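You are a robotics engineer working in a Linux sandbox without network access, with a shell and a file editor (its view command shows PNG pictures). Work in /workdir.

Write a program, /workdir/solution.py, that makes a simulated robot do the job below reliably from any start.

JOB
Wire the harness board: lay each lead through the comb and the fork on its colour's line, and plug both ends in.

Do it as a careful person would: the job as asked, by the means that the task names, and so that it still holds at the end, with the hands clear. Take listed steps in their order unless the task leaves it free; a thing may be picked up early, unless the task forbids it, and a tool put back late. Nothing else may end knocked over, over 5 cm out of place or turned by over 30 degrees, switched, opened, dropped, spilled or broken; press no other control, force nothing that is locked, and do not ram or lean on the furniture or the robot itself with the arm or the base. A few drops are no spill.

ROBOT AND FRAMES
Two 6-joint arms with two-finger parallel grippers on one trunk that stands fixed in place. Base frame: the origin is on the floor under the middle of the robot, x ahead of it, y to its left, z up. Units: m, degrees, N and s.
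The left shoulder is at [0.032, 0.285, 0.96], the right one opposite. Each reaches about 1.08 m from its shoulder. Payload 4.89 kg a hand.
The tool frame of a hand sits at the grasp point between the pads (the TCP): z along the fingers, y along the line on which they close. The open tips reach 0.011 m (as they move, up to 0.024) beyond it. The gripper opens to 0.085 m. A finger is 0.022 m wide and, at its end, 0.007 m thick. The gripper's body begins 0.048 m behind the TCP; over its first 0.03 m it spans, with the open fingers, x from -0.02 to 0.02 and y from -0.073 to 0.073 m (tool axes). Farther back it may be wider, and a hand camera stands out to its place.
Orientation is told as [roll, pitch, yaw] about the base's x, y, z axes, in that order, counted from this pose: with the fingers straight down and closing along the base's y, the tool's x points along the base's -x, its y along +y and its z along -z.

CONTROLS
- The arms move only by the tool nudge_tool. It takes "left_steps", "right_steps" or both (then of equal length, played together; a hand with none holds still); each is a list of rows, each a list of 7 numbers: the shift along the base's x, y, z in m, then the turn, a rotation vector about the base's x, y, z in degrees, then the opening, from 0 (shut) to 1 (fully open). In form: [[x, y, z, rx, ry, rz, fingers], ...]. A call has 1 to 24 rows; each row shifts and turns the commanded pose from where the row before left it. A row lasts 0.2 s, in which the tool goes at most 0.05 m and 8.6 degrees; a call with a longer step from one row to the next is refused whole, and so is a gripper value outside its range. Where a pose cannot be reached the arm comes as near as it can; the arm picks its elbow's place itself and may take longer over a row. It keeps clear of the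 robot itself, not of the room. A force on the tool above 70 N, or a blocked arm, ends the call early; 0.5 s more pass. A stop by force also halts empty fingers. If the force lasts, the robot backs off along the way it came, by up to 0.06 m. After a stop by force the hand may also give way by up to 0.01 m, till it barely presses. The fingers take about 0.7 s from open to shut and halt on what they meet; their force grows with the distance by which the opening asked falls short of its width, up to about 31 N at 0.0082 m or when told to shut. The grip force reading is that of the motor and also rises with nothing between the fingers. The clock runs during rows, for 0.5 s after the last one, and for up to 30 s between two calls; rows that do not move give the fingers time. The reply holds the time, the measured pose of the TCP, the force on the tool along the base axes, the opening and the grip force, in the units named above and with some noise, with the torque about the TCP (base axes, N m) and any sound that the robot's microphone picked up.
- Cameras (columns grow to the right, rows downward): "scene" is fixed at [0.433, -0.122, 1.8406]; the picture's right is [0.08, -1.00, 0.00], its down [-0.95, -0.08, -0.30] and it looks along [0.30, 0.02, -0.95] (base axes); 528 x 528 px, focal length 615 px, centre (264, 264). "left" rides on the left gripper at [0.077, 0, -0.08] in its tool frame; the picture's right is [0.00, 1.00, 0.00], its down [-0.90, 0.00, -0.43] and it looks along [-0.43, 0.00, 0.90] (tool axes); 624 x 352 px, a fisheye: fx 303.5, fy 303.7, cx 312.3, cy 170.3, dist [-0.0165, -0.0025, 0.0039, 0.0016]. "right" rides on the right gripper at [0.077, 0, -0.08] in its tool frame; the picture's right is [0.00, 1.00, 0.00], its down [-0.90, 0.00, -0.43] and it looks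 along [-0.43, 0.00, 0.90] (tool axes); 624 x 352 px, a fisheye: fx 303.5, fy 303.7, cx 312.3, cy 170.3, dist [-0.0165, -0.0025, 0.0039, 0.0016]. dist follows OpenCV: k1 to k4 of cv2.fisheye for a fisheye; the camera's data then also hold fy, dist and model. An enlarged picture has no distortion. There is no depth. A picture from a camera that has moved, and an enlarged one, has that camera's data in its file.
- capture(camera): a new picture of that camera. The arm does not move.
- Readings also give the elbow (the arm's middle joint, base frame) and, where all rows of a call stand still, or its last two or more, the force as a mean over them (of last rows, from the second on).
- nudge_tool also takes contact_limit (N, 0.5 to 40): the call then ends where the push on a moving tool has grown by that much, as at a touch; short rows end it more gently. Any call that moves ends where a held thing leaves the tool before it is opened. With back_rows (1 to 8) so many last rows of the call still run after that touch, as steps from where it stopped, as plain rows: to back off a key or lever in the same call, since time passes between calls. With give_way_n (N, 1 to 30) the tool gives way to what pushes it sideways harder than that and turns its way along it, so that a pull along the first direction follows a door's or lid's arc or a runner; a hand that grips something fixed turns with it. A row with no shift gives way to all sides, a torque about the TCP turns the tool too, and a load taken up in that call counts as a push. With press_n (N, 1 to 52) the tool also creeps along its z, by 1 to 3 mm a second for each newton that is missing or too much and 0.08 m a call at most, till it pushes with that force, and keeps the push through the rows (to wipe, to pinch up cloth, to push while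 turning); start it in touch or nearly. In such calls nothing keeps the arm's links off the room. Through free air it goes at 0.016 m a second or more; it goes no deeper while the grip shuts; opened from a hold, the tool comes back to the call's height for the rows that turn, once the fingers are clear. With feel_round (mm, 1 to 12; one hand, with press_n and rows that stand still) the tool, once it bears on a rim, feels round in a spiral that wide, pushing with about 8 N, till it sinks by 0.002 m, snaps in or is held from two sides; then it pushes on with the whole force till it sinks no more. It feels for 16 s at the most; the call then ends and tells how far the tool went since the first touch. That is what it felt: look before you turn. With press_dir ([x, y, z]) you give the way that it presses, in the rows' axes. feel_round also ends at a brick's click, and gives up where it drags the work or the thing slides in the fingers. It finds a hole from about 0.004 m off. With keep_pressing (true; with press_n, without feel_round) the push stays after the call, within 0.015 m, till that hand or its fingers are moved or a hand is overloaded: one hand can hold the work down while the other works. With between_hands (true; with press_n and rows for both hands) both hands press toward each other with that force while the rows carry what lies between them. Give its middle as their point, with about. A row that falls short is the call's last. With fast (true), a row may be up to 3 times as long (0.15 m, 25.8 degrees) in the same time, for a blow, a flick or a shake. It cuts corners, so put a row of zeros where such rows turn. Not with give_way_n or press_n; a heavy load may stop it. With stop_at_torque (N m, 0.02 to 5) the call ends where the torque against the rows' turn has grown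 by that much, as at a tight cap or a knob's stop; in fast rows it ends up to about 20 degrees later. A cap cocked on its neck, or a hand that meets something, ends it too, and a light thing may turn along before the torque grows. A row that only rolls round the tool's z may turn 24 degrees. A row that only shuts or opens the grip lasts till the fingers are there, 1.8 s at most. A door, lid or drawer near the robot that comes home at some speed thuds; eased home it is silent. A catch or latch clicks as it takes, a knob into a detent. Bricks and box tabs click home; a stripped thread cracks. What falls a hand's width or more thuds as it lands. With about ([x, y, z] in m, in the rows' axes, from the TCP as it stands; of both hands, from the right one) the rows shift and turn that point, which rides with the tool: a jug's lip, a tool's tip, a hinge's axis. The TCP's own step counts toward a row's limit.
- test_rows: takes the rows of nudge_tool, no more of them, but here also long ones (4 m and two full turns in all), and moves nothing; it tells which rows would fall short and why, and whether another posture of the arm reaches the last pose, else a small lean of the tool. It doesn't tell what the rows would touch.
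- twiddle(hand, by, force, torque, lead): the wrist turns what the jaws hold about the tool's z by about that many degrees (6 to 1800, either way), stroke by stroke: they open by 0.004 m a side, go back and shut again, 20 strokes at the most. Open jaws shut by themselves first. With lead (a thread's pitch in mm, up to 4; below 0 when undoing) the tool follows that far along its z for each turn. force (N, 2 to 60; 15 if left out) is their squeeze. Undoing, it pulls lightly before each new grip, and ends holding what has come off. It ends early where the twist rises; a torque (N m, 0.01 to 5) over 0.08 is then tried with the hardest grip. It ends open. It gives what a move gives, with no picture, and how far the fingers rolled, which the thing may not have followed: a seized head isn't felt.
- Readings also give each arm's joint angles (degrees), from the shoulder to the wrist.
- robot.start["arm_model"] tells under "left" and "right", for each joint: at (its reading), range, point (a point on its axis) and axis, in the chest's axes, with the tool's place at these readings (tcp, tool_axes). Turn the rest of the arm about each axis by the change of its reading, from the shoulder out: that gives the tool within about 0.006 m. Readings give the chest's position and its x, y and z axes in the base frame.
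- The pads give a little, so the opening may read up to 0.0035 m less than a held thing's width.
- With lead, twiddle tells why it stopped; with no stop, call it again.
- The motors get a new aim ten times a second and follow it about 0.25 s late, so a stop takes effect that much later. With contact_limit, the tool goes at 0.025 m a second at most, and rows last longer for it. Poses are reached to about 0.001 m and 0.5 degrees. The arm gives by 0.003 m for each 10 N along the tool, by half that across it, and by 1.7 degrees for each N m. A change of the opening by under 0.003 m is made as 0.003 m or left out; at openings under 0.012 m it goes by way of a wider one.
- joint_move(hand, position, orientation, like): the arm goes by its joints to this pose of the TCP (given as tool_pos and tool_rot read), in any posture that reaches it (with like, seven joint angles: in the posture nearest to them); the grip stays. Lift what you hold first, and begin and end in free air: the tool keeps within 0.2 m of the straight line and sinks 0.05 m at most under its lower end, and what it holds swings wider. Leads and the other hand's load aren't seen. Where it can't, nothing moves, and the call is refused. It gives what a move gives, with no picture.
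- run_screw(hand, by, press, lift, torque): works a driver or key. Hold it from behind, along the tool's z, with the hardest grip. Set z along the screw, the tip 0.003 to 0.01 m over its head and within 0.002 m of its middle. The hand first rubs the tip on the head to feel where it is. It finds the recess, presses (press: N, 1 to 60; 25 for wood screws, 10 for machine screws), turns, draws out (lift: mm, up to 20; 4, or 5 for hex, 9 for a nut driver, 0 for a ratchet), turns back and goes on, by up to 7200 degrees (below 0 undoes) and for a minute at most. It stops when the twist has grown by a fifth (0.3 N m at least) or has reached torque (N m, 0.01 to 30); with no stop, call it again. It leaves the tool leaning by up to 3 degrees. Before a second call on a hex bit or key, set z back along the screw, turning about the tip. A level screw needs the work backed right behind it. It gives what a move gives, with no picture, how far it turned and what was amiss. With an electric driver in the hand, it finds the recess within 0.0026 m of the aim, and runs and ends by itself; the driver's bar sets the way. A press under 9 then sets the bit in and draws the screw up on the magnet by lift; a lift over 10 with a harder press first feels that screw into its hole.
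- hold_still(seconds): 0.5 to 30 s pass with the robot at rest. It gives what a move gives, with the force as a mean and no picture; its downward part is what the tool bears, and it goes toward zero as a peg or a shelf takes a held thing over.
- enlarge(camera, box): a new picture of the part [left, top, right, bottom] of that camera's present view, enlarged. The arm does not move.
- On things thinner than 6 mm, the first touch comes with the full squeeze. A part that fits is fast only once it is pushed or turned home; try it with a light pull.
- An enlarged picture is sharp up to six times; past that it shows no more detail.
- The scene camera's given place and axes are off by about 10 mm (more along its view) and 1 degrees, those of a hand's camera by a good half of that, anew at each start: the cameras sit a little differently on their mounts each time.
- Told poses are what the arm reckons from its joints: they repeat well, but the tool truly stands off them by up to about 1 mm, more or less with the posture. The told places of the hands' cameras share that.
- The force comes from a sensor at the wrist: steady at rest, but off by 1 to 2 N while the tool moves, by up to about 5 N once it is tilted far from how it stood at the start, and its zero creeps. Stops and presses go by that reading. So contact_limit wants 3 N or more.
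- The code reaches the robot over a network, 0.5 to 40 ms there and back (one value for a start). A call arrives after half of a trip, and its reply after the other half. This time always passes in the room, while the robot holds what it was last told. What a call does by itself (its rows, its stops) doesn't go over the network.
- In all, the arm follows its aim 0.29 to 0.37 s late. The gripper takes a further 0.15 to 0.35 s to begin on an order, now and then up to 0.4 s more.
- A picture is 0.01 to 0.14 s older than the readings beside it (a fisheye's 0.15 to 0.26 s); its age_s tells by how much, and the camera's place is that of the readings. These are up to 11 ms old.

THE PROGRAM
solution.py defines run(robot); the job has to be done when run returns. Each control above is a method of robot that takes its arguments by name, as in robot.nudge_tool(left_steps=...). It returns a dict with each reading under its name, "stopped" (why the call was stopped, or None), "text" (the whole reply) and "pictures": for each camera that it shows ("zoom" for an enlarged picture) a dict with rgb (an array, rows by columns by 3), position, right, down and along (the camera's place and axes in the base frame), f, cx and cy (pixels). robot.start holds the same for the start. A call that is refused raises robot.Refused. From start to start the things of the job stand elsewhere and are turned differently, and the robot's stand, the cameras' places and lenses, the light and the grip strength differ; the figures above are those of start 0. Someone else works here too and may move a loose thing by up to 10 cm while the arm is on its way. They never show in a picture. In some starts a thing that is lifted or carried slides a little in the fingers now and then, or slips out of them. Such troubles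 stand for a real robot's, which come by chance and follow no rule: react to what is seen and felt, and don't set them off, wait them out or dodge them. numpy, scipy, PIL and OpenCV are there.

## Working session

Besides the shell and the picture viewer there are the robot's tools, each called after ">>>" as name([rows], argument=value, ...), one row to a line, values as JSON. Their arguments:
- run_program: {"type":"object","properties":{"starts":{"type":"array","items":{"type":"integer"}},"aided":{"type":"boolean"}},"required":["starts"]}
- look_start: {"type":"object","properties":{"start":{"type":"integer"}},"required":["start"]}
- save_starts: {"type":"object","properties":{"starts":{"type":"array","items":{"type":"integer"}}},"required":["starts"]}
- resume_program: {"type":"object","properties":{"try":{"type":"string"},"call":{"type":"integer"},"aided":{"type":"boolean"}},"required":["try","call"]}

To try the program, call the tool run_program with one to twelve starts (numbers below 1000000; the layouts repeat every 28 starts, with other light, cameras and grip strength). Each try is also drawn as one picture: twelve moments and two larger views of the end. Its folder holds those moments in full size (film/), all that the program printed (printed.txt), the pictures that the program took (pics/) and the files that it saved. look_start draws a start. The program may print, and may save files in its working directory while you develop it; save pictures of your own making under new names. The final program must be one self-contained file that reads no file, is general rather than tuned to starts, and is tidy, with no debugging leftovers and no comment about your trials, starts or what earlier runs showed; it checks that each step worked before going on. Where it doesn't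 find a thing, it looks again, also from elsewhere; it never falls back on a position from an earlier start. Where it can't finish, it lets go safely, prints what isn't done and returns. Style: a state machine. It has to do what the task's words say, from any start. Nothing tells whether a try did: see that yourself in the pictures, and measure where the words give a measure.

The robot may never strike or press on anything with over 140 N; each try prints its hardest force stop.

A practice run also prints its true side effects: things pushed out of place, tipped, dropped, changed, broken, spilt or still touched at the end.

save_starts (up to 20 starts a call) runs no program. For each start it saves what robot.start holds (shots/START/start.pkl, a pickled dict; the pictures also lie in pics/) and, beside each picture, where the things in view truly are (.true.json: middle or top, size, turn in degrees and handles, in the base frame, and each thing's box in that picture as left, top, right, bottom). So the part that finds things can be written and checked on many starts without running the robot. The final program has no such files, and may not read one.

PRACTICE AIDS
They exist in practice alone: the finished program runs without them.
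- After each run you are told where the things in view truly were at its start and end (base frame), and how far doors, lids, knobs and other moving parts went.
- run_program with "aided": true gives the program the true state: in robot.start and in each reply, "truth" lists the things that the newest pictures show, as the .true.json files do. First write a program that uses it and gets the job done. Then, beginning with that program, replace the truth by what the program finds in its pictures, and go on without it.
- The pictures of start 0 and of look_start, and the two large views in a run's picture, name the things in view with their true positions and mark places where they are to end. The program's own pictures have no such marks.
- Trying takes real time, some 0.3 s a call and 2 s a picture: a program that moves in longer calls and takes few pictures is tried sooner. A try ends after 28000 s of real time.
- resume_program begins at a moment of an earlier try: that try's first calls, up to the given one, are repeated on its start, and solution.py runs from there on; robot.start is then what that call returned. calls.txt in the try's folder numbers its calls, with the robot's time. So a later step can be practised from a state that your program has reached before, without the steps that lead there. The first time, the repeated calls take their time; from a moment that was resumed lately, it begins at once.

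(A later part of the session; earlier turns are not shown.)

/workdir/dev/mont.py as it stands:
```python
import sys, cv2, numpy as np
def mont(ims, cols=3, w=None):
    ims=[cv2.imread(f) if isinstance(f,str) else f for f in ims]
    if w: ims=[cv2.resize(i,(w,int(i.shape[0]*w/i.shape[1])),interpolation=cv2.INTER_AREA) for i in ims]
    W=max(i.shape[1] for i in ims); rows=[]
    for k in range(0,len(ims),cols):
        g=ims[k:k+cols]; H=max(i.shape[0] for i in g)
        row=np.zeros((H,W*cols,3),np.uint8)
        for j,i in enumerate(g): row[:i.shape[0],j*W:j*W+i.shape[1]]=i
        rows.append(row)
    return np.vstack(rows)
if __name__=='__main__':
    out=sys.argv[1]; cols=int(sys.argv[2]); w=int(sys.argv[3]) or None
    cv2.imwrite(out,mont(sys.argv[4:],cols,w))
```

```bash
cd /workdir && cat src/e_handling.py && sed -n 1,250p src/f_machine.py
```

```text
# --------------------------------------------------------------------------
# Ways to take a plug and to put it down
# --------------------------------------------------------------------------

GRIP_AXES = np.array([[0.0, -1.0, 0.0], [-1.0, 0.0, 0.0], [0.0, 0.0, -1.0]])
GRASP_GAP = 25 * MM
OPEN_FINGERTIP = 22.8 * MM
MAX_LEAN = 56.0
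APPROACH = 16 * MM
HOVER = 85 * MM
HANDS_APART = 0.26
NEAREST_X = -140 * MM


def grasps(plug):
    """Tool poses that take a plug by its flanks so that it can be plugged in, if it lies on a wide face."""
    if abs(plug.R[2, 0]) > math.sin(math.radians(16)):
        return []
    flat = flat_plug(plug.p, bearing(plug.R[:, 1]))
    pitch = math.degrees(math.asin(plug.R[2, 1]))
    return [flat @ Pose(R=turn(tilt * EX)) @ Pose(mm(-ahead, aside, depth), GRIP_AXES).inv()
            for tilt in ([0.0] if abs(pitch) < 6 else [pitch, pitch / 2])
            for depth in (17.8, 21.0) for ahead in (4, 6.5, 2) for aside in (0, 1.5, -1.5)]


def pinches(plug):
    """(tool pose, width held) of the ways to pick a plug up however it lies.

    Lengthwise, the fingertips rest on the nose and the boot and nip the body's ends;
    that needs no room beside the plug and lets the hand lean far.
    """
    across = min((0, 2), key=lambda axis: abs(plug.R[2, axis]))
    ends = np.vstack([NOSE_CORNERS, BOOT_CORNERS]) @ plug.R.T
    ways = []
    for lean, aside, axis, sign in itertools.product(range(-49, 50, 7), mm(0, 4, -4, 7, -7), (1, across), (1, -1)):
        y = sign * plug.R[:, axis]
        z = turn(lean * y) @ unit(y * y[2] - EZ)
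        R = np.column_stack([np.cross(y, z), y, z])
        short = (ends @ -z).max() if axis == 1 else 0.0
        cost = abs(lean) + abs(aside) / MM + abs(yaw_and_lean(R)[0]) / 30
        ways.append((cost, Pose(plug.p - (short + OPEN_FINGERTIP) * z + aside * R[:, 0], R), 2 * BODY_HALF[axis]))
    return [way[1:] for way in sorted(ways, key=lambda way: way[0])]


def releases(spot):
    """Poses on the ground from which a plug comes to lie flat on the spot."""
    for roll in (0, 180, 22, -22, 158, -158):
        plug = spot @ Pose(R=turn(roll * EY))
        yield plug.shifted((ground_z(spot.p) - plug(BODY_CORNERS)[:, 2].min()) * EZ)


def backed(tool, distance):
    return tool @ Pose(-distance * EZ)


class Room:
    """What one hand can do with one plug among the things on the bench."""

    def __init__(self, rig, hand, relief):
        self.rig, self.hand, self.relief = rig, hand, relief

    def allows(self, tool, gap, spare_reach=5 * MM):
        yaw, lean = yaw_and_lean(tool.R)
        return (abs(yaw) <= MAX_YAW and length(lean) <= MAX_LEAN
                and min(self.rig.slack(self.hand, pose) for pose in (tool, backed(tool, 0.05))) > spare_reach
                and self.relief.clearance(tool(hand_points(gap))) > 0.3 * MM)

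    def lookout(self, plug, swing):
        """A pose over the plug from which the camera sees it, from its cord's side unless swung round."""
        yaw = np.clip(bearing(plug.R[:, 1]), -MAX_YAW, MAX_YAW)
        yaw += swing if abs(yaw + swing) <= MAX_YAW else -2 * swing
        for height in HOVER + mm(0, 30, 60, 100, 150):
            tool = self.rig.within_reach(self.hand, Pose(plug.p + height * EZ, attitude(yaw)), plug.p)
            if self.relief.clearance(tool(hand_points(GRASP_GAP))) > 12 * MM:
                return tool
        raise Trouble("there is no room to look at a plug")

    def grasp(self, plug):
        return next((tool for tool in grasps(plug) if self.allows(tool, GRASP_GAP)), None)

    def holds(self, plug):
        return [(tool, width) for tool, width in pinches(plug) if self.allows(tool, width + 6 * MM)][:24]

    def spots(self, plug, partner, cord_length, tethered):
        """Places where the plug would lie ready to be grasped, the handiest first.

        The partner is the lead's other plug; unless it is tethered, the cord may drag it.
        """
        usual = 90 * SIDE[self.hand]
        present = bearing(plug.R[:, 1])
        x, y = np.meshgrid(np.arange(NEAREST_X, 0.26, 6 * MM), np.arange(-0.46, 0.46, 12 * MM))
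        points = np.column_stack([x.ravel(), y.ravel(), np.zeros(x.size)])
        points[:, 2] = ground_z(points) + BODY_HALF[2]
        ranked = []
        for heading in (present, usual, 0):
            boots = points + flat_plug(np.zeros(3), heading)(BOOT_END)
            slack = cord_length - np.linalg.norm(boots - partner(BOOT_END), axis=1)
            cost = (np.linalg.norm(points - plug.p, axis=1) + 1.5 * np.maximum(0, 12 * MM - slack)
                    + 25 * MM * (points[:, 2] > 0) + (0.4 * abs(heading - present) + 0.3 * abs(heading - usual)) * MM)
            fair = slack > 50 * MM if tethered else (points[:, 1] - partner.p[1]) * SIDE[self.hand] > HANDS_APART + 0.02
            ranked += [(price, point, heading) for price, point in zip(cost[fair], points[fair])]
        for _, point, heading in sorted(ranked, key=lambda entry: entry[0]):
            spot = flat_plug(point, heading)
            if self.relief.bare(spot) and self.allows(grasps(spot)[0], GRASP_GAP + 8 * MM, 15 * MM):
                yield spot

    def way_to(self, spot, tool, plug, width):
        """Poses that carry the plug, held by this tool pose, over to the spot and down; or None."""
        held = tool.inv() @ plug
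        points = np.vstack([hand_points(width), held(PLUG_CORNERS)])
        for release in releases(spot):
            down = release @ held.inv()
            if not self.allows(down, width + 8 * MM):
                continue
            for lift in mm(20, 40, 60, 80, 110):
                a, b = (backed(pose, APPROACH).shifted((lift - APPROACH) * EZ) for pose in (tool, down))
                over = [between(a, b, share) for share in np.linspace(0, 1, 4 + int(length(b.p - a.p) / 0.01))]
                if all(self.relief.clearance(pose(points)) > 8 * MM and self.rig.slack(self.hand, pose) > 0
                       for pose in over):
                    return [backed(tool, APPROACH), a, b, backed(down, APPROACH), down]
        return None

    def way_along(self, stops, tool, plug, width):
        """Poses that take the held plug over these places, low enough to draw its cord along the ground; or None."""
        tools = [stop @ plug.inv() @ tool for stop in stops]
        if not all(self.allows(pose.shifted(15 * MM * EZ), width, 0.0) for pose in tools):
            return None
        return [pose.shifted(8 * MM * EZ) for pose in [tool] + tools] + [tools[-1]]


# --------------------------------------------------------------------------
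# The state machine
# --------------------------------------------------------------------------

PARKED = Pose((0.38, 0.50, 1.05), attitude(60))
SEARCHES = [(PARKED, "scene"), (Pose((0.25, 0.62, 1.05), attitude(60)), "scene"),
            (Pose((0.55, 0.20, 1.20), attitude(0)), "left"), (Pose((0.55, 0.20, 1.20), attitude(0)), "right")]
TILES = [mm(x, y, 0) for x in (200, -100) for y in (400, 0, -400)]
TILE_WIDTH = 0.42
END_OF = {"left": "junction", "right": "holder"}
STANDOFF = 24 * MM
PUSH_FORCE = 28.0
CATENARY = 0.55
OVER_PINS, BETWEEN_PINS = 60 * MM, 22 * MM
WATCH_Y, WATCH_Z = 150 * MM, 260 * MM
IN_SLOT = SLOT_PITCH / 2 - MM
MAX_SETBACKS = 10
MAX_STEPS = 500


def plug_at(boot, way, pitch=0.0):
    """The plug with its boot's end at this place and its nose along a level way, raised by pitch."""
    return Pose(boot, turn((bearing(way) - 90) * EZ) @ turn(pitch * EX)) @ Pose(-BOOT_END)


class Wiring:
    """Each state is a method that returns the next state; Trouble leads to recover."""

    def __init__(self, robot):
        self.rig = Rig(robot)
        self.overview = None
        self.bench = None
        self.line = None
        self.seated = {line: set() for line in LINES}
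        self.wired = set()
        self.setbacks = collections.Counter()
        self.loose = {}
        self.held = {}
        self.awkward = set()
        self.relocations = collections.Counter()
        self.disturbed = False

    def run(self):
        state = self.find_board
        for _ in range(MAX_STEPS):
            try:
                state = state()
            except (Trouble, self.rig.robot.Refused) as trouble:
                self.note(trouble)
                state = self.recover
            if state is None:
                break
        else:
            self.recover()
            self.park()
        missing = [line.name for line in LINES if line not in self.wired]
        print("Not wired: " + ", ".join(missing) if missing else "All four leads are wired.")

    def note(self, setback):
        print(f"{self.line.name if self.line else 'board'}: {setback}")
        self.setbacks[self.line] += 1

    # Moves and looks that several states share

    def move(self, paths, gaps=None, **options):
        """A move that has to go through, with no plug lost on the way."""
        stopped = self.rig.move(paths, gaps, **options)
        if any(self.rig.gap(hand) < 10 * MM for hand in self.held):
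            raise Trouble("a plug has slipped out of the fingers")
        if "pop" in (self.rig.reading.get("heard") or ""):
            raise Trouble("a plug has been pulled out")
        if stopped:
            raise Trouble(stopped)

    def park(self, left=PARKED):
        """Takes the left hand to a pose in the base frame and the right one to its mirror image."""
        right = Pose(left.p * (1, -1, 1), attitude(-yaw_and_lean(left.R)[0]))
        self.rig.move({hand: [self.rig.board.inv() @ pose] for hand, pose in zip(HANDS, (left, right))},
                      {hand: GRASP_GAP for hand in HANDS}, settle=1)

    def scout(self):
        """Views of the whole bench from the hands' cameras."""
        views = []
        for tile in TILES:
            hand = "left" if tile[1] >= 0 else "right"
            self.move({hand: [self.rig.within_reach(hand, looking_at(tile, TILE_WIDTH, attitude(0)), tile)]}, settle=2)
            views.append(self.rig.enlarge(hand, tile, TILE_WIDTH))
        self.park()
        return views

    def plug_of(self, hand):
        """Where the plug that is this hand's business is now."""
        if hand in self.held:
            return self.rig.tool(hand) @ self.held[hand]
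        return self.loose.get(hand) or self.line.seat(END_OF[hand])

    def room(self, hand):
        return Room(self.rig, hand, self.bench.relief(self.line, [plug for other, plug in self.loose.items() if other != hand]))

    def spots(self, hand, room):
        other = HANDS[hand == "left"]
        spots = room.spots(self.plug_of(hand), self.plug_of(other), self.line.cord_length, other not in self.loose)
        return itertools.islice(spots, 60)

    def holding(self, hand, plug):
        """The tool pose that puts the held plug there, leaned if the arm needs it."""
        return self.rig.within_reach(hand, plug @ self.held[hand].inv(), plug(BOOT_END))

    def trailing(self, corners, height):
        """The right hand's pose from which the cord hangs in a flat catenary.

        The cord runs from a plug's boot over the corners, and passes the last one at this height.
        """
        legs = np.diff(level(np.array(corners)), axis=0)
        distance, way = np.linalg.norm(legs, axis=1).sum(), unit(legs[-1])
        first = (height - corners[0][2]) / distance - distance / CATENARY / 2
        last = math.asinh(self.line.cord_length / CATENARY + math.sinh(first))
        boot = (level(corners[-1]) + (CATENARY * (last - first) - distance) * way
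                + (corners[0][2] + CATENARY * (math.cosh(last) - math.cosh(first))) * EZ)
        return self.holding("right", plug_at(boot, way, min(25.0, math.degrees(math.atan(math.sinh(last))))))

    def descend(self, tools):
        """Lowers the fingers the last bit, stopping at a touch."""
        self.rig.move({hand: [tool] for hand, tool in tools.items()}, step=3 * MM, contact_limit=3.5)
        if any(length(self.rig.tool(hand).p - tool.p) > 6 * MM for hand, tool in tools.items()):
            raise Trouble("something is in the fingers' way")

    def shut(self, plugs, width):
        """Shuts each hand on its plug."""
        self.rig.grip(plugs, 0.0)
        gripped = [hand for hand in plugs if abs(self.rig.gap(hand) - width) < 2.5 * MM]
        for hand in gripped:
            self.held[hand] = self.rig.tool(hand).inv() @ plugs[hand]
            self.loose.pop(hand, None)
        if len(gripped) < len(plugs):
            raise Trouble("the fingers have missed a plug")

    def let_go(self, hand, gap):
        """Opens the fingers and lifts them clear."""
        self.rig.grip([hand], gap)
        self.held.pop(hand, None)
        self.lift_clear(hand)

    def lift_clear(self, hand):
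        clear = backed(self.rig.tool(hand), 25 * MM)
        self.rig.go(hand, clear, self.rig.within_reach(hand, clear.shifted(max(0.0, HOVER - clear.p[2]) * EZ)))

    def put_down(self, hand, room, way):
        """Sets the plug down and opens as wide as there is room, since its cord may turn it."""
        self.move({hand: way[:-1]}, step=25 * MM)
        self.rig.go(hand, way[-1].shifted(-1.5 * MM * EZ), step=3 * MM, contact_limit=3.5)
        plug, width = self.plug_of(hand), round(self.rig.gap(hand), 3)
        self.let_go(hand, next((gap for gap in width + mm(24, 18, 12) if room.allows(way[-1], gap)), width + 8 * MM))
        self.loose[hand] = flat_plug(plug.p, bearing(plug.R[:, 1]))

    def nip(self, hand, room, plans):
        """Moves a loose plug by the first of the plans (tool pose, width held, way) that has a way."""
        self.relocations[self.line] += 1
        if self.relocations[self.line] % 6 == 0:
            raise Trouble("a plug does not stay where it is put")
        tool, width, way = next((plan for plan in plans if plan[2]), (None, None, None))
        if way is None:
            raise Trouble("a plug lies where it cannot be taken")
        self.move({hand: [backed(tool, APPROACH).shifted(40 * MM * EZ), backed(tool, APPROACH)]}, {hand: width + 6 * MM})
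        self.descend({hand: backed(tool, -2 * MM)})
        self.shut({hand: self.loose[hand]}, width)
        self.put_down(hand, room, way)

    def look_at_hold(self, hand):
        """Measures how the plug sits in the fingers; gives the view that showed it."""
        tool = self.rig.tool(hand)
        plug = tool @ self.held[hand]
        view = self.rig.enlarge(hand, plug(10 * MM * EY), 75 * MM)
        starts = [plug @ Pose(mm(0, ahead, -lower), turn(pitch * EX))
                  for pitch in (0, 20, -20) for ahead, lower in ((0, 0), (5, 0), (-5, 0), (0, 4))]
        plug, share = best_plug_fit(view, self.line.channel, starts, spread(mm(0.7, 4, 4), (10, 0.4, 0.4)), tool)
        if share < 0.55:
            raise Trouble("the plug does not sit properly in the fingers")
        self.held[hand] = tool.inv() @ plug
        return view

    def plug_in(self, hand):
        """Pushes the plug home from the standoff; another plug in hand goes along."""
        seat = self.line.seat(END_OF[hand])
        inward = seat.R[:, 1]
        followers = {other: self.rig.tool(other).shifted(STANDOFF * inward) for other in self.held if other != hand}

        def at(depth):
            return {name: [pose.shifted(depth * inward)] for name, pose in {hand: home, **followers}.items()}

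        for _ in range(4):
            view = self.look_at_hold(hand)
            seen = view.camera.inv() @ self.rig.tool(hand)
            if align_view(view, mm(2.4, 1.5, 0.8, 0.5), spread(1.5 * MM, 0.1)) < 20:
                raise Trouble("the socket cannot be made out")
            home = seat @ (view.camera @ seen @ self.held[hand]).inv() @ self.rig.tool(hand)
            if not self.room(hand).allows(home, 2 * BODY_HALF[0], 0.0):
                raise Trouble("the plug has slid too far in the fingers")
            if length(at(-STANDOFF)[hand][0].p - self.rig.tool(hand).p) < 5 * MM:
                self.move(at(-13 * MM), settle=2)
                idle = self.rig.force(hand) @ inward
                self.rig.move(at(14 * MM), step=2 * MM, loaded=True, contact_limit=PUSH_FORCE)
                depth = (self.rig.tool(hand).p - home.p) @ inward
                if depth > -1.5 * MM:
                    self.move(at(depth - 3 * MM), settle=3, loaded=True)
                    if self.rig.force(hand) @ inward - idle > 2.5:
                        self.move(at(depth - 1.2 * MM))
                        self.seated[self.line].add(END_OF[hand])
                        return self.let_go(hand, 27 * MM)
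            self.move(at(-STANDOFF), step=10 * MM, settle=2)
        raise Trouble(f"the plug does not go home in the {END_OF[hand]}")

    @staticmethod
    def watching(x, y=WATCH_Y):
        """The left hand's pose whose camera looks down the board from over this place."""
        R = attitude(90, -45 * EX)
        return Pose(np.array([x, y, WATCH_Z]) - R @ CAMERA_MOUNT.p, R)

    def lay(self, corners):
        """Sights the cord over the last corner, a slot, and lowers it in; tells whether it went in.

        The cord is stiff and wavy, so the hand's aim is corrected by what the other hand's camera sees.
        """
        *before, gate = corners
        ways = unit(np.diff(level(np.array(corners)), axis=0))
        camera = self.watching(*(gate - min(0.115, WATCH_Y - gate[1]) * ways[-1])[:2])
        aim, wanted = gate.copy(), 6 * MM * (ways[-1] - ways[0])[0]

        def offset(*heights):
            self.move({"left": [camera] * len(heights),
                       "right": [self.trailing([*before, aim], height) for height in heights]}, step=25 * MM, settle=2)
            view = self.rig.enlarge("left", gate + heights[-1] * EZ, 0.11)
            return cord_offset(view, self.line.channel, gate, heights[-1])

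        for _ in range(10):
            seen = offset(OVER_PINS)
            if seen is None:
                break
            aim -= np.clip(1.2 * (seen - wanted), -18 * MM, 18 * MM) * EX
            if abs(seen - wanted) < 4 * MM:
                seen = offset(OVER_PINS, BETWEEN_PINS)
                if seen is None or abs(seen) < IN_SLOT:
                    return seen is not None
                self.move({"right": [self.trailing([*before, aim], OVER_PINS)]}, step=25 * MM)
                wanted -= math.copysign(5 * MM, seen)
                aim -= math.copysign(6 * MM, seen) * EX
        return False
```

```bash
cd /workdir && sed -n 250,510p src/f_machine.py; cat dev/hook.py; cat dev/s.sh dev/mk.sh
```

```text
    def lay_again(self, why):
        self.note(why)
        if self.setbacks[self.line] % 3 == 0:
            return self.recover
        return self.lay_comb

    def strays(self, lines):
        """Those of the lines whose cord, seen from two sides, does not lie in both of its slots."""
        gates = [(line, gate) for line in lines for gate in (line.comb, line.fork)]
        middle = np.mean([gate for _, gate in gates], axis=0)
        sights = []
        for x in middle[0] + mm(45, -45):
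            self.move({"left": [self.watching(x)]}, settle=2)
            view = self.rig.enlarge("left", middle, 0.2)
            sights.append((view.camera.p, [cord_offset(view, line.channel, gate, CORD_RADIUS) for line, gate in gates]))
        (a, offsets_a), (b, offsets_b) = sights
        strays = set()
        for (line, gate), offset_a, offset_b in zip(gates, offsets_a, offsets_b):
            if offset_a is None or offset_b is None:
                strays.add(line)
                continue
            share = (a[0] - b[0]) / (a[0] - b[0] - offset_a + offset_b)
            cord = a + share * (gate + (offset_a, 0.0, CORD_RADIUS) - a)
            if abs(cord[0] - gate[0]) > IN_SLOT or cord[2] > PIN_HEIGHT / 2:
                strays.add(line)
        return strays

    # States

    def find_board(self):
        """Finds the board roughly, with whichever camera shows all of it."""
        self.line = None
        for place, camera in SEARCHES:
            self.park(place)
            picture = self.rig.robot.capture(camera=camera)["pictures"][camera]
            distance = (picture["position"][2] - np.mean(BENCH_HEIGHTS)) / -picture["along"][2]
            for board in board_guesses(picture, distance):
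                view = View(picture, board.inv() @ told_camera(picture))
                if acquire(view, distance) > 130:
                    self.rig.board, self.overview = board, view if camera == "scene" else None
                    return self.calibrate
        raise Trouble("the board is not to be seen")

    def calibrate(self):
        """Looks at the board from several sides to learn its exact pose and the cameras' errors."""
        rig, shots = self.rig, []
        targets = {"left": mm(0, 215, 10), "right": mm(0, -225, 10)}
        for yaw, lean, distance in ((90, (0, 0), 0.32), (90, (-28, 0), 0.27), (10, (0, -25), 0.25), (-50, (0, -5), 0.26)):
            self.move({hand: [rig.within_reach(hand, looking_at(targets[hand], distance, attitude(
                yaw * SIDE[hand], (lean[0] * SIDE[hand], lean[1], 0))), targets[hand])] for hand in HANDS},
                {hand: FULL_GAP for hand in HANDS}, settle=2)
            for hand in HANDS:
                view = rig.enlarge(hand, targets[hand], 0.3)
                if acquire(view, distance) > 60:
                    mount = rig.told(hand) @ CAMERA_MOUNT
                    shots.append((hand, mount, view.camera @ told_camera(view.picture).inv() @ mount))
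            if shots:
                rig.board, mount_errors, _ = solve_mounts(rig.board, shots)
                rig.mount_error.update(mount_errors)
        if any(sum(shot[0] == hand for shot in shots) < 2 for hand in HANDS):
            raise Trouble("the hands' cameras do not make out the board")
        if self.overview:
            rig.scene_error = rig.board @ self.overview.camera @ told_camera(self.overview.picture).inv()
        return self.survey

    def survey(self):
        """Maps the bench and chooses the next lead: one that is begun, else the topmost and nearest."""
        self.line, self.loose, self.disturbed = None, {}, False
        self.park()
        views = [self.rig.enlarge("scene", tile, TILE_WIDTH) for tile in TILES] if self.overview else self.scout()
        for line, ends in self.seated.items():
            ends -= {end for end in ends if not shows_seated(views, line, end)}
        self.wired = {line for line in self.wired if len(self.seated[line]) == 2}
        todo = [line for line in LINES if line not in self.wired and self.setbacks[line] < MAX_SETBACKS]
        if not todo:
            return self.inspect
        bench = Bench(views, self.seated)
        if not all(bench.plugs[line] or "holder" in self.seated[line] for line in todo):
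            bench = Bench(self.scout() + views, self.seated)
        self.bench = bench
        found = [line for line in todo if bench.plugs[line] or "holder" in self.seated[line]]
        if not found:
            self.setbacks.update(todo)
            raise Trouble("no loose lead is to be seen")
        self.line = line = min(found, key=lambda line: (
            not self.seated[line], bench.burden(line) + 0.2 * self.setbacks[line], max((plug.p[0] for plug in bench.plugs[line]), default=0.0)))
        self.loose = dict(zip([hand for hand in HANDS if END_OF[hand] not in self.seated[line]], bench.plugs[line]))
        return self.unplug if "holder" in self.seated[line] else self.look

    def look(self):
        """Hovers over the lead's loose plugs and measures them closely."""
        hands = list(self.loose)
        crowded = len(hands) == 2 and self.loose["left"].p[1] - self.loose["right"].p[1] < HANDS_APART
        if crowded:
            hands = ["left" if self.loose["left"].p[1] + self.loose["right"].p[1] > 0 else "right"]
        rooms = {hand: self.room(hand) for hand in hands}
        unseen = list(hands)
        for swing in (0, 40, -40):
            self.move({hand: [rooms[hand].lookout(self.loose[hand], swing)] for hand in unseen},
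                      {hand: GRASP_GAP for hand in unseen}, settle=2)
            for hand in list(unseen):
                guess = self.loose[hand]
                plug = locate_plug(self.rig.enlarge(hand, guess.p, 0.09), self.line.channel, guess)
                if plug is not None and length(plug.p - guess.p) < 15 * MM:
                    self.loose[hand] = plug
                    unseen.remove(hand)
                elif self.disturbed:
                    return self.survey
                elif plug is not None:
                    raise Trouble("the lead has been moved")
            if not unseen:
                if self.bench.snag(self.line):
                    return self.unsnag
                self.awkward = {hand for hand in hands if crowded or rooms[hand].grasp(self.loose[hand]) is None}
                return self.relocate if self.awkward else self.grasp
        raise Trouble("a plug is not where it was")

    def unsnag(self):
        """Draws the cord out along the slit in the chart's foot; any other way, it would drag the chart."""
        corner, outward, inside = self.bench.snag(self.line)
        hand = min(self.loose, key=lambda hand: length(self.loose[hand].p - corner))
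        plug, room = self.loose[hand], self.room(hand)
        beside = (plug.p - corner) @ outward
        stops = [flat_plug(corner + distance * outward + forward * np.cross(outward, EZ) * -SIDE[hand], bearing(outward))
                 for distance, forward in ((beside + 15 * MM, 0.0), (beside + inside + 50 * MM, 15 * MM))]
        self.nip(hand, room, ((tool, width, room.way_along(stops, tool, plug, width)) for tool, width in room.holds(plug)))
        return self.survey

    def relocate(self):
        """Moves a plug that cannot be grasped as it lies to a spot where it can."""
        hand = max(self.awkward, key=lambda hand: self.loose[hand].p[0])
        plug, room = self.loose[hand], self.room(hand)
        holds = room.holds(plug)
        self.nip(hand, room, ((tool, width, room.way_to(spot, tool, plug, width))
                              for spot in self.spots(hand, room) for tool, width in holds))
        self.disturbed = True
        return self.look

    def grasp(self):
        tools = {hand: self.room(hand).grasp(plug) for hand, plug in self.loose.items()}
        self.move({hand: [backed(tool, 55 * MM), backed(tool, APPROACH)] for hand, tool in tools.items()}, settle=1)
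        self.descend(tools)
        self.shut(dict(self.loose), 2 * BODY_HALF[0])
        self.move({hand: [self.rig.tool(hand).shifted(45 * MM * EZ)] for hand in tools}, contact_limit=10, settle=1)
        return self.carry if "left" in tools else self.lay_comb

    def carry(self):
        """Lifts the lead clear by both plugs and brings it before the junction, hanging over its comb slot."""
        line = self.line
        for hand in HANDS:
            self.look_at_hold(hand)
        left, right = (self.plug_of(hand)(BOOT_END) for hand in HANDS)
        ready = line.seat("junction").shifted(-STANDOFF * EY)
        along, way = unit(level(right - left)), unit(level(line.comb - ready(BOOT_END)))
        span = line.cord_length - 12 * MM
        middle = np.array([((left[0] + right[0]) / 2 + ready.p[0]) / 2, (left[1] + right[1]) / 2, 0.13])
        self.move({hand: [self.holding(hand, plug_at(middle - SIDE[hand] * along * span / 2, -SIDE[hand] * along))]
                   for hand in HANDS}, contact_limit=10)
        above = ready.shifted(0.11 * EZ)
        self.move({"left": [self.holding("left", plug) for plug in (above, ready)],
                   "right": [self.holding("right", plug_at(above(BOOT_END) + span * unit(way + 0.25 * EZ), way, 20)),
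                             self.trailing([ready(BOOT_END), line.comb - STANDOFF * EY], OVER_PINS + 10 * MM)]}, step=30 * MM, settle=2)
        return self.plug_junction

    def plug_junction(self):
        self.plug_in("left")
        return self.lay_comb

    def lay_comb(self):
        self.look_at_hold("right")
        tool = self.rig.tool("right")
        if tool.p[2] < 0.1:
            self.move({"right": [tool.shifted(25 * MM * EZ + 5 * MM * EY)]}, contact_limit=10)
        if not self.lay([self.line.seat("junction")(BOOT_END), self.line.comb]):
            return self.lay_again("the cord does not drop into the comb")
        return self.lay_fork

    def lay_fork(self):
        if not self.lay([self.line.seat("junction")(BOOT_END), self.line.comb, self.line.fork]):
            return self.lay_again("the cord does not drop into the fork")
        return self.lay_slack

    def lay_slack(self):
        """Brings the plug before its holder by way of one side, so that the spare cord lies down flat."""
        line = self.line
        free = line.cord_length - length(line.comb - line.seat("junction")(BOOT_END)) - length(line.fork - line.comb)
        way = unit(line.fork - line.comb)
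        ready = line.seat("holder").shifted(STANDOFF * EY)
        plugs = [plug_at(line.fork + (free - 24 * MM) * way + 60 * MM * EZ, way, 10),
                 ready.shifted(mm(30 * np.sign(way[0]), -12, 22))]
        self.move({"right": [self.holding("right", plug) for plug in plugs] + [ready @ self.held["right"].inv()]},
                  step=20 * MM, settle=2)
        if self.strays([line]):
            return self.lay_again("the cord has come out of a slot")
        return self.plug_holder

    def plug_holder(self):
        self.plug_in("right")
        self.wired.add(self.line)
        return self.survey

    def unplug(self):
        """Pulls the far plug out of its holder, so that the lead can be wired anew."""
        seat = self.line.seat("holder")
        tool = grasps(seat)[0]
        self.move({"right": [backed(tool, HOVER), backed(tool, APPROACH)]}, settle=1)
        self.descend({"right": tool})
        self.shut({"right": seat}, 2 * BODY_HALF[0])
        self.rig.go("right", tool.shifted(STANDOFF * EY), step=2 * MM, contact_limit=40)
        if self.rig.tool("right").p[1] - tool.p[1] < STANDOFF / 2:
            self.let_go("right", 27 * MM)
            raise Trouble("the plug does not come out of the holder")
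        self.seated[self.line].remove("holder")
        return self.lay_comb if self.seated[self.line] else self.recover

    def inspect(self):
        """Checks that every cord still lies in its slots; one that seems not to is looked at once more."""
        doubtful = self.strays(self.wired) if self.wired else set()
        strays = [line for line in LINES if line in doubtful and self.strays([line])]
        for line in strays:
            self.line = line
            self.note("the cord has come out of a slot")
            self.wired.remove(line)
        self.park()
        return self.survey if strays else None

    def recover(self):
        """Puts down whatever is held and lifts the hands clear."""
        for hand in HANDS:
            if hand in self.held and self.rig.gap(hand) < 1.5 * MM:
                self.loose[hand] = self.plug_of(hand)
                del self.held[hand]
        for hand in HANDS:
            try:
                if hand in self.held:
                    room, tool, plug = self.room(hand), self.rig.tool(hand), self.plug_of(hand)
                    ways = (room.way_to(spot, tool, plug, self.rig.gap(hand)) for spot in self.spots(hand, room))
                    way = next(filter(None, ways), None)
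                    if way:
                        self.put_down(hand, room, way)
                        continue
            except Trouble as trouble:
                print(f"while putting a plug down: {trouble}")
            if hand in self.held or self.rig.tool(hand).p[2] < HOVER:
                self.rig.go(hand, backed(self.rig.tool(hand), 12 * MM))
                self.let_go(hand, max(self.rig.gap(hand), GRASP_GAP))
        if self.setbacks[None] >= MAX_SETBACKS:
            self.park()
            return None
        return self.survey if self.bench else self.find_board


def run(robot):
    Wiring(robot).run()


import pickle as _pk, time as _time, traceback as _tb, glob as _glob, os as _os
np.set_printoptions(precision=1,suppress=True,linewidth=200)
def six(P): return P.six()*[1e3,1e3,1e3,1,1,1]
_out=open('out.txt','w'); _print=print
def note(*a): _print(*a,file=_out,flush=True)
def print(*a): _print(*a); note('!!',*a)
class Rec:
    def __init__(s, robot, n=0):
        s._r=robot; s.start=robot.start; s.Refused=robot.Refused; s.n=n; s.clock=0; _os.makedirs('log',exist_ok=True)
    def __getattr__(s, name):
        f=getattr(s._r,name)
        def g(**kw):
            r=f(**kw); s.n+=1; s.clock=r.get('clock',s.clock)
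            if name=='nudge_tool' and (r['stopped'] or r.get('heard')): note('     n%d'%s.n,(r['stopped'] or '')[:90],'|',r.get('heard'))
            return r
        return g
STATES=['find_board','calibrate','survey','look','relocate','grasp','carry','plug_junction','lay_comb','lay_fork','lay_slack','plug_holder','inspect','recover','unplug','unsnag','tug']
def vdump(v): return (v.picture,v.camera.six(),v.fingers)
def vload(t): return View(t[0],Pose.of(t[1]),t[2])
_enl=Rig.enlarge
def _enlarge(s,name,point,width):
    v=_enl(s,name,point,width); v.n=s.robot.n
    _pk.dump((name,vdump(v),{h:s.tool(h).six() for h in HANDS}),open('log/v%03d.pkl'%v.n,'wb')); return v
Rig.enlarge=_enlarge
_Bench=Bench.__init__
def _bench(s,views,seated):
    _Bench(s,views,seated); s.src=([_os.path.abspath('log/v%03d.pkl'%v.n) for v in views],{l.name:sorted(e) for l,e in seated.items()})
    note('   bench',{l.name:([np.r_[p.p[:2]*1e3,bearing(p.R[:,1])].round().astype(int).tolist() for p in s.plugs[l]],round(s.burden(l),1)) for l in LINES if s.plugs[l]})
Bench.__init__=_bench
def _enc(x):
    if isinstance(x,Pose): return ('P',x.six())
    if isinstance(x,Line): return ('L',x.name)
    if isinstance(x,Bench): return ('B',x.src)
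    if isinstance(x,View): return ('V',vdump(x))
    if isinstance(x,collections.Counter): return ('C',[(_enc(k),v) for k,v in x.items()])
    if isinstance(x,dict): return ('D',[(_enc(k),_enc(v)) for k,v in x.items()])
    if isinstance(x,set): return ('S',[_enc(k) for k in x])
    if isinstance(x,list): return ('A',[_enc(k) for k in x])
    return ('R',x)
def _dec(t):
    k,x=t; L={l.name:l for l in LINES}
    if k=='P': return Pose.of(x)
    if k=='L': return L[x]
    if k=='V': return vload(x)
    if k=='B':
        b=Bench.__new__(Bench); _Bench(b,[vload(_pk.load(open(f,'rb'))[1]) for f in x[0]],{L[n]:set(e) for n,e in x[1].items()}); b.src=x; return b
    if k=='C': return collections.Counter({_dec(a):b for a,b in x})
    if k=='D': return {_dec(a):_dec(b) for a,b in x}
    if k=='S': return {_dec(a) for a in x}
    if k=='A': return [_dec(a) for a in x]
    return x
RIGKEYS=('board','scene_error','mount_error','aim','opening','lens_on_tool')
def _wrap_state(name):
    f=getattr(Wiring,name)
    def g(s):
        n=s.rig.robot.n; note('== n%d t%.0f %s %s'%(n,s.rig.robot.clock,name,s.line.name if s.line else ''))
        _pk.dump((name,_enc({k:v for k,v in s.__dict__.items() if k!='rig'}),_enc({k:getattr(s.rig,k) for k in RIGKEYS}),s.start_file),open('log/s%03d.pkl'%n,'wb'))
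        if sum(s.setbacks.values())>=ABORT or s.rig.robot.clock>TMAX or STOP(name,s): note('ABORT'); raise Abort()
        return f(s)
    setattr(Wiring,name,g)
def _spy(owner,name,fmt):
    f=owner[name] if isinstance(owner,dict) else getattr(owner,name)
    def g(*a,**k):
        r=f(*a,**k); note('    ',name,fmt(r,*a)); return r
    if isinstance(owner,dict): owner[name]=g
    else: setattr(owner,name,g)
_spy(globals(),'best_plug_fit',lambda r,v,c,st,sg,tool=None:'n%d %s share %.2f'%(v.n,six(r[0]) if tool is None else six(Pose((0,0,0),GRIP_AXES).inv()@tool.inv()@r[0]),r[1]))
_spy(globals(),'cord_offset',lambda r,v,c,g,h:'n%d ch%d y%.0f %s'%(v.n,c,g[1]*1e3,None if r is None else round(r*1e3,1)))
_spy(globals(),'solve_mounts',lambda r,b,s:'%d shots %s worst %.1f'%(len(s),six(r[0]),r[2]))
_mv=Rig.move
def _move(s,paths,gaps=None,**k):
    r=_mv(s,paths,gaps,**k)
    if VERBOSE: note('       mv n%d'%s.robot.n,*['%s %s err %s F %s gap %.1f'%(h[0],s.tool(h).p*1e3,(s.tool(h).p-paths[h][-1].p)*1e3,s.force(h),s.gap(h)*1e3) for h in paths])
    return r
Rig.move=_move
class Abort(BaseException): pass
ABORT=3; TMAX=700; STOP=lambda name,w: False
VERBOSE=True; RESUME=None; MAIN=None
def run(robot):
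    for name in STATES:
        if hasattr(Wiring,name): _wrap_state(name)
    try:
        if RESUME:
            name,st,rg,sf=_pk.load(open('/workdir/runs/%s/log/s%03d.pkl'%RESUME,'rb'))
            robot=Rec(robot,RESUME[1]); first=_pk.load(open(sf,'rb')); robot.start={**first,**{k:v for k,v in robot.start.items() if k!='pictures'}}
            w=Wiring(robot); w.__dict__.update(_dec(st)); w.rig.__dict__.update(_dec(rg)); w.start_file=sf
            w.find_board,real=(lambda: (w.__dict__.pop('find_board'),getattr(w,name))[1]),None
        else:
            robot=Rec(robot); w=Wiring(robot); w.start_file=_os.path.abspath('log/start.pkl'); _pk.dump(robot.start,open(w.start_file,'wb'))
        MAIN(w) if MAIN else w.run()
        note('end n%d t%.0f cpu %.0f'%(robot.n,robot.clock,_time.process_time()))
    except Abort: pass
    except Exception:
        note(_tb.format_exc()); raise
#!/bin/bash
# compact log of runs
for d in /workdir/runs/$1/; do echo "#### $(basename $d)"; grep -v '  mv n\|solve_mounts\|best_plug_fit\|force on the tool changed' $d/out.txt | awk '/cord_offset/{printf " %s:%s", $2,$5; next} /^==/{printf "%s%s %s %s", ($4=="survey"?"\n":" | "), $2,$3,$4; if($4=="look")printf " %s",$5; next} /bench/{next} /\| snap/{next} {printf "\n%s\n",$0}' | cut -c1-900; echo; done
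#!/bin/bash
cd /workdir; cat src/*.py dev/hook.py > solution.py; for x in "$@"; do if [ -f "$x" ]; then cat "$x" >> solution.py; else echo "$x" >> solution.py; fi; done; python3 -m py_compile solution.py && python3 -m pyflakes solution.py 2>/dev/null | head
```

```bash
cd /workdir && ls runs | tail -30; bash dev/s.sh 018_start1 | head -60; grep -n "" runs/018_start1/out.txt | sed -n '/n14[0-9]/,/n200/p' | cut -c1-220 | head -90
```

```text
009_start9
010_start13
011_start13
012_start13
013_start13
014_start13
015_start0
016_start0
016_start3
016_start5
017_start0
017_start10
017_start13
017_start22
017_start3
017_start5
018_start1
018_start10
018_start13
018_start2
018_start3
018_start4
018_start5
018_start6
018_start7
018_start8
019_start3
019_start5
020_start3
020_start5
#### 018_start1
 | n0 t0 find_board | n2 t2 calibrate
n14 t16 survey | n21 t20 look green | n24 t24 grasp | n28 t31 carry | n32 t39 plug_junction | n39 t48 lay_comb n42:-3.0 n44:-3.0 | n44 t53 lay_fork n46:4.1 n48:-5.8 n50:1.5 | n50 t58 lay_slack n53:2.5 n53:-1.6 n55:5.0 n55:-1.5 | n55 t64 plug_holder
n62 t74 survey | n69 t77 look yellow | n72 t82 grasp | n76 t89 carry | n80 t98 plug_junction | n87 t107 lay_comb n90:-0.4 n92:0.0 | n92 t112 lay_fork n94:-4.1 n96:-1.0 | n96 t116 lay_slack n99:2.2 n99:2.9 n101:2.9 n101:-1.2 | n101 t122 plug_holder
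n108 t131 survey | n115 t134 look red | n118 t139 grasp | n122 t147 carry | n126 t155 plug_junction | n133 t164 lay_comb n136:11.6 n138:1.8 n140:1.7 | n140 t170 lay_fork n142:-6.1 n144:4.6 n146:-4.1 | n146 t176 lay_slack n149:-4.1 n149:-6.3 n151:-3.1 n151:-4.4 | n151 t182 plug_holder
n158 t192 survey | n178 t217 look red
!! red: a plug is not where it was
 | n184 t227 recover
n184 t227 survey | n204 t253 look red | n210 t262 grasp | n214 t269 recover
     n215 stopped in row 4 (right hand): the held thing left the tool; the commanded pose is now the | None

!! while putting a plug down: a plug has slipped out of the fingers

n218 t274 survey | n238 t299 look red
!! red: the lead has been moved
 | n240 t304 recover
n240 t304 survey | n260 t330 look red
!! red: the lead has been moved
 | n262 t334 recover
n262 t334 survey | n282 t360 look red
!! red: the lead has been moved
 | n284 t364 recover
n284 t364 survey | n304 t390 look red
!! red: the lead has been moved
 | n306 t394 recover
ABORT

155:     cord_offset n140 ch0 y75 1.7
156:== n140 t170 lay_fork red
157:       mv n141 l [ 30.2  63.4 149.9] err [0.5 0.1 0.9] F [-0.6 -2.1 -0.4] gap 26.8 r [ 104.8 -191.7  164.9] err [-0.5  0.  -0.7] F [-1.4  0.5 -1.4] gap 17.9
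158:     cord_offset n142 ch0 y-45 -6.1
159:       mv n143 l [ 29.9  63.6 148.2] err [ 0.2  0.3 -0.8] F [-0.7 -1.9 -0.5] gap 26.8 r [ 127.4 -185.   164.1] err [ 0.3 -0.1  0.4] F [-1.5  0.  -1.4] gap 17.9
160:     cord_offset n144 ch0 y-45 4.6
161:       mv n145 l [ 29.4  63.4 149. ] err [-0.3  0.1  0. ] F [-0.8 -1.9 -0.5] gap 26.8 r [ 127.  -196.2  109.6] err [-0.2  0.1  0. ] F [-1.2  0.4 -0.4] gap 17.9
162:     cord_offset n146 ch0 y-45 -4.1
163:== n146 t176 lay_slack red
164:       mv n147 r [  68.8 -148.7   39.9] err [ 0.4 -0.4  0.6] F [-0.  -0.7 -0.3] gap 17.9
165:       mv n148 l [ 89.2 148.5 149.3] err [-0.3  0.6  0.3] F [-0.6 -2.5 -0.5] gap 26.8
166:     cord_offset n149 ch0 y75 -4.1
167:     cord_offset n149 ch0 y-45 -6.3
168:       mv n150 l [ -0.4 147.6 149.1] err [ 0.1 -0.3  0.1] F [-0.3 -2.3 -0.2] gap 26.8
169:     cord_offset n151 ch0 y75 -3.1
170:     cord_offset n151 ch0 y-45 -4.4
171:== n151 t182 plug_holder red
172:     best_plug_fit n152 [  0.4   3.9 -19.7   2.7  -0.5   0.1] share 0.86
173:       mv n153 r [  68.2 -160.3   39.7] err [ 0.  -0.   0.1] F [ 0.6 -0.6 -0.7] gap 17.9
174:     n154 stopped in row 14 (right hand): the force on the tool changed by as much as was asked; the | snap
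175:       mv n154 r [  68.2 -174.6   39.5] err [ 0.1 12.7 -0.1] F [ 0.3  1.6 -1. ] gap 17.9
176:       mv n155 r [  68.4 -173.8   39. ] err [ 0.3 -2.2 -0.6] F [-0.3 -4.5 -1.8] gap 17.9
177:       mv n156 r [  68.3 -173.8   39. ] err [ 0.2 -0.4 -0.6] F [ 0.3 -0.7 -0.7] gap 17.9
178:       mv n157 r [  68.3 -173.8   39.1] err [-0.  -0.   0.1] F [ 0.3 -0.5 -0.7] gap 27.2
179:       mv n158 r [  67.9 -175.    85.1] err [-0.4 -0.2  0.1] F [ 0.6 -0.8  0.1] gap 26.8
180:== n158 t192 survey red
181:       mv n159 l [-396.1  549.4  297. ] err [ 0.2 -0.7 -0.1] F [-0.2 -0.4 -0.1] gap 24.1 r [-398.4 -449.6  296.7] err [-0.5  0.2 -0.4] F [ 0.4 -0.3 -1.1] gap 24.1
182:   bench {'blue': ([[127, 371, 96], [206, -188, -84]], 0.0)}
183:       mv n166 l [ 96.1 399.5 299.7] err [ 0.2 -0.5  0.8] F [-0.3 -0.5 -0.3] gap 24.1
184:       mv n168 l [ 50.8  23.9 278.2] err [-0.3  0.9 -0.1] F [-0.4  0.2  0.1] gap 24.1
185:       mv n170 r [  96.5 -400.2  299.6] err [ 0.5 -0.2  0.7] F [ 0.2 -0.8 -0.7] gap 24.1
186:       mv n172 l [-204.4  400.5  298.9] err [-0.3  0.5 -0. ] F [-0.2 -0.4 -0. ] gap 24.1
187:       mv n174 l [-203.1   -0.8  298.7] err [ 1.  -0.8 -0.2] F [-0.1 -0.3 -0. ] gap 24.1
188:       mv n176 r [-204.1 -400.7  298.3] err [-0.1 -0.7 -0.6] F [ 0.5  0.3 -0.6] gap 24.1
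189:       mv n178 l [-396.7  549.7  296.2] err [-0.4 -0.4 -0.9] F [-0.3 -0.4 -0.1] gap 24.1 r [-398.2 -449.1  297.9] err [-0.3  0.7  0.8] F [ 0.5 -1.1 -0.5] gap 24.1
190:   bench {'red': ([[68, -178, -99]], 0.0), 'blue': ([[128, 370, 99], [206, -189, -84]], 0.0)}
191:== n178 t217 look red
192:       mv n179 r [  67.8 -178.3   91.7] err [ 0.3 -0.5 -0.3] F [ 0.   0.4 -0.3] gap 24.1
193:     best_plug_fit n180 [  68.1 -176.4   19.9    2.7   -1.3 -179.8] share 0.57
194:       mv n181 r [  66.8 -177.4   92.3] err [-0.7  0.4  0.3] F [ 0.5 -0.7 -0.5] gap 24.1
195:     best_plug_fit n182 [  68.3 -177.    18.9    1.8    1.3  179.5] share 0.64
196:       mv n183 r [  67.8 -178.1   91.1] err [ 0.3 -0.3 -0.9] F [ 0.5 -0.3 -1.2] gap 24.1
197:     best_plug_fit n184 [  68.7 -176.9   17.8   -8.3    5.4  178.3] share 0.57
198:!! red: a plug is not where it was
199:== n184 t227 recover red
200:== n184 t227 survey red
201:       mv n185 l [-395.9  549.5  297. ] err [ 0.4 -0.6 -0.1] F [-0.2 -0.6  0.3] gap 24.1 r [-398.3 -450.1  296.4] err [-0.4 -0.3 -0.7] F [ 0.3 -0.6 -0.4] gap 24.1
202:   bench {'blue': ([[127, 371, 96], [206, -188, -84]], 0.0)}
203:       mv n192 l [ 95.5 400.1 300.1] err [-0.4  0.1  1.2] F [-0.1 -0.3 -0.1] gap 24.1
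204:       mv n194 l [ 51.4  23.4 278.4] err [0.3 0.4 0.1] F [-0.3  0.1 -0.4] gap 24.1
205:       mv n196 r [  96.5 -401.1  299.2] err [ 0.5 -1.1  0.3] F [-0.2 -0.1 -0.6] gap 24.1
206:       mv n198 l [-205.2  399.6  299.8] err [-1.1 -0.4  0.9] F [-0.  -0.3 -0.3] gap 24.1
207:       mv n200 l [-203.7   -0.1  298.2] err [ 0.4 -0.1 -0.7] F [-0.  -0.5  0.4] gap 24.1
```

```bash
cd /workdir && cat dev/v.py dev/b.py dev/ed.py dev/lib.py; ls dev; python3 dev/b.py 018_start1 2 800 165 191
```

```text
"""v.py RUNDIR COLS WIDTH n n n  -> view/a.png"""
import sys,pickle,cv2,glob
sys.path.insert(0,'/workdir/dev')
from mont import mont
d='/workdir/runs/'+sys.argv[1]; ims=[]
for n in sys.argv[4:]:
    name,(pic,cam,fing),tools=pickle.load(open(d+'/log/v%03d.pkl'%int(n),'rb'))
    im=pic['rgb'][...,::-1].copy(); cv2.putText(im,n,(4,40),0,1.4,(255,0,255),3); ims.append(im)
cv2.imwrite('/workdir/view/a.png',mont(ims,int(sys.argv[2]),int(sys.argv[3]) or None))
"""b.py RUNDIR COLS WIDTH n n n (n = first tile) -> plans"""
import sys; sys.path.insert(0,'/workdir/dev')
from lib import *
d='/workdir/runs/'+sys.argv[1]; ims=[]
for n in map(int,sys.argv[4:]):
    vs=[]
    for k in range(n-5,n+1):
        name,(pic,cam,f),tools=pickle.load(open(f'{d}/log/v{k:03d}.pkl','rb')); vs.append(View(pic,Pose.of(cam),f))
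    plan=Plan(vs,mm(-200,-520),mm(330,520),.007)
    for v in vs: v.hidden=lambda v=v: np.zeros(v.rgb.shape[:2],np.uint8)
    plan=Plan(vs,mm(-200,-520),mm(330,520),.007)
    im=plan.rgb[::-1,::-1,::-1].copy(); cv2.putText(im,str(n),(4,40),0,1.4,(255,0,255),3); ims.append(im)
cv2.imwrite('/workdir/view/a.png',mont(ims,int(sys.argv[2]),int(sys.argv[3]) or None))
def sub(p,a,b,n=1):
    s=open(p).read(); assert s.count(a)>=1,(p,a); open(p,'w').write(s.replace(a,b) if n==0 else s.replace(a,b,n))
def cut(p,a,b,new):
    s=open(p).read(); i=s.index(a); j=s.index(b,i); open(p,'w').write(s[:i]+new+s[j:])
G='src/a_geometry.py'; V='src/b_vision.py'; R='src/c_rig.py'; B='src/d_bench.py'; H='src/e_handling.py'; M='src/f_machine.py'; D='dev/hook.py'
import glob
for _f in sorted(glob.glob('/workdir/src/*.py')): exec(compile(open(_f).read(),_f,'exec'))
import sys, pickle, json
sys.path.insert(0,'/workdir/dev')
from mont import mont
np.set_printoptions(precision=2,suppress=True,linewidth=200)
b.py
ba0.pkl
ba0.py
ba1.pkl
ba1.py
base.py
boards.pkl
e1.py
e2.py
e3.py
ed.py
hook.py
lib.py
mk.sh
mont.py
ov.py
pics.py
rec.py
replay.py
s.sh
show.py
snaps.py
src_017
state.pkl
state13.pkl
state3.pkl
t1.py
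t2.py
t3.py
t4.py
t5.py
t6.py
t7.py
t8.py
v.py
x1.py
x2.py
x3.py
x4.py
x5.py
x6.py
x_common.py
```

```bash
cd /workdir && python3 dev/v.py 018_start1 3 600 161 162 164 165 180 182
```

```text
(no output)
```

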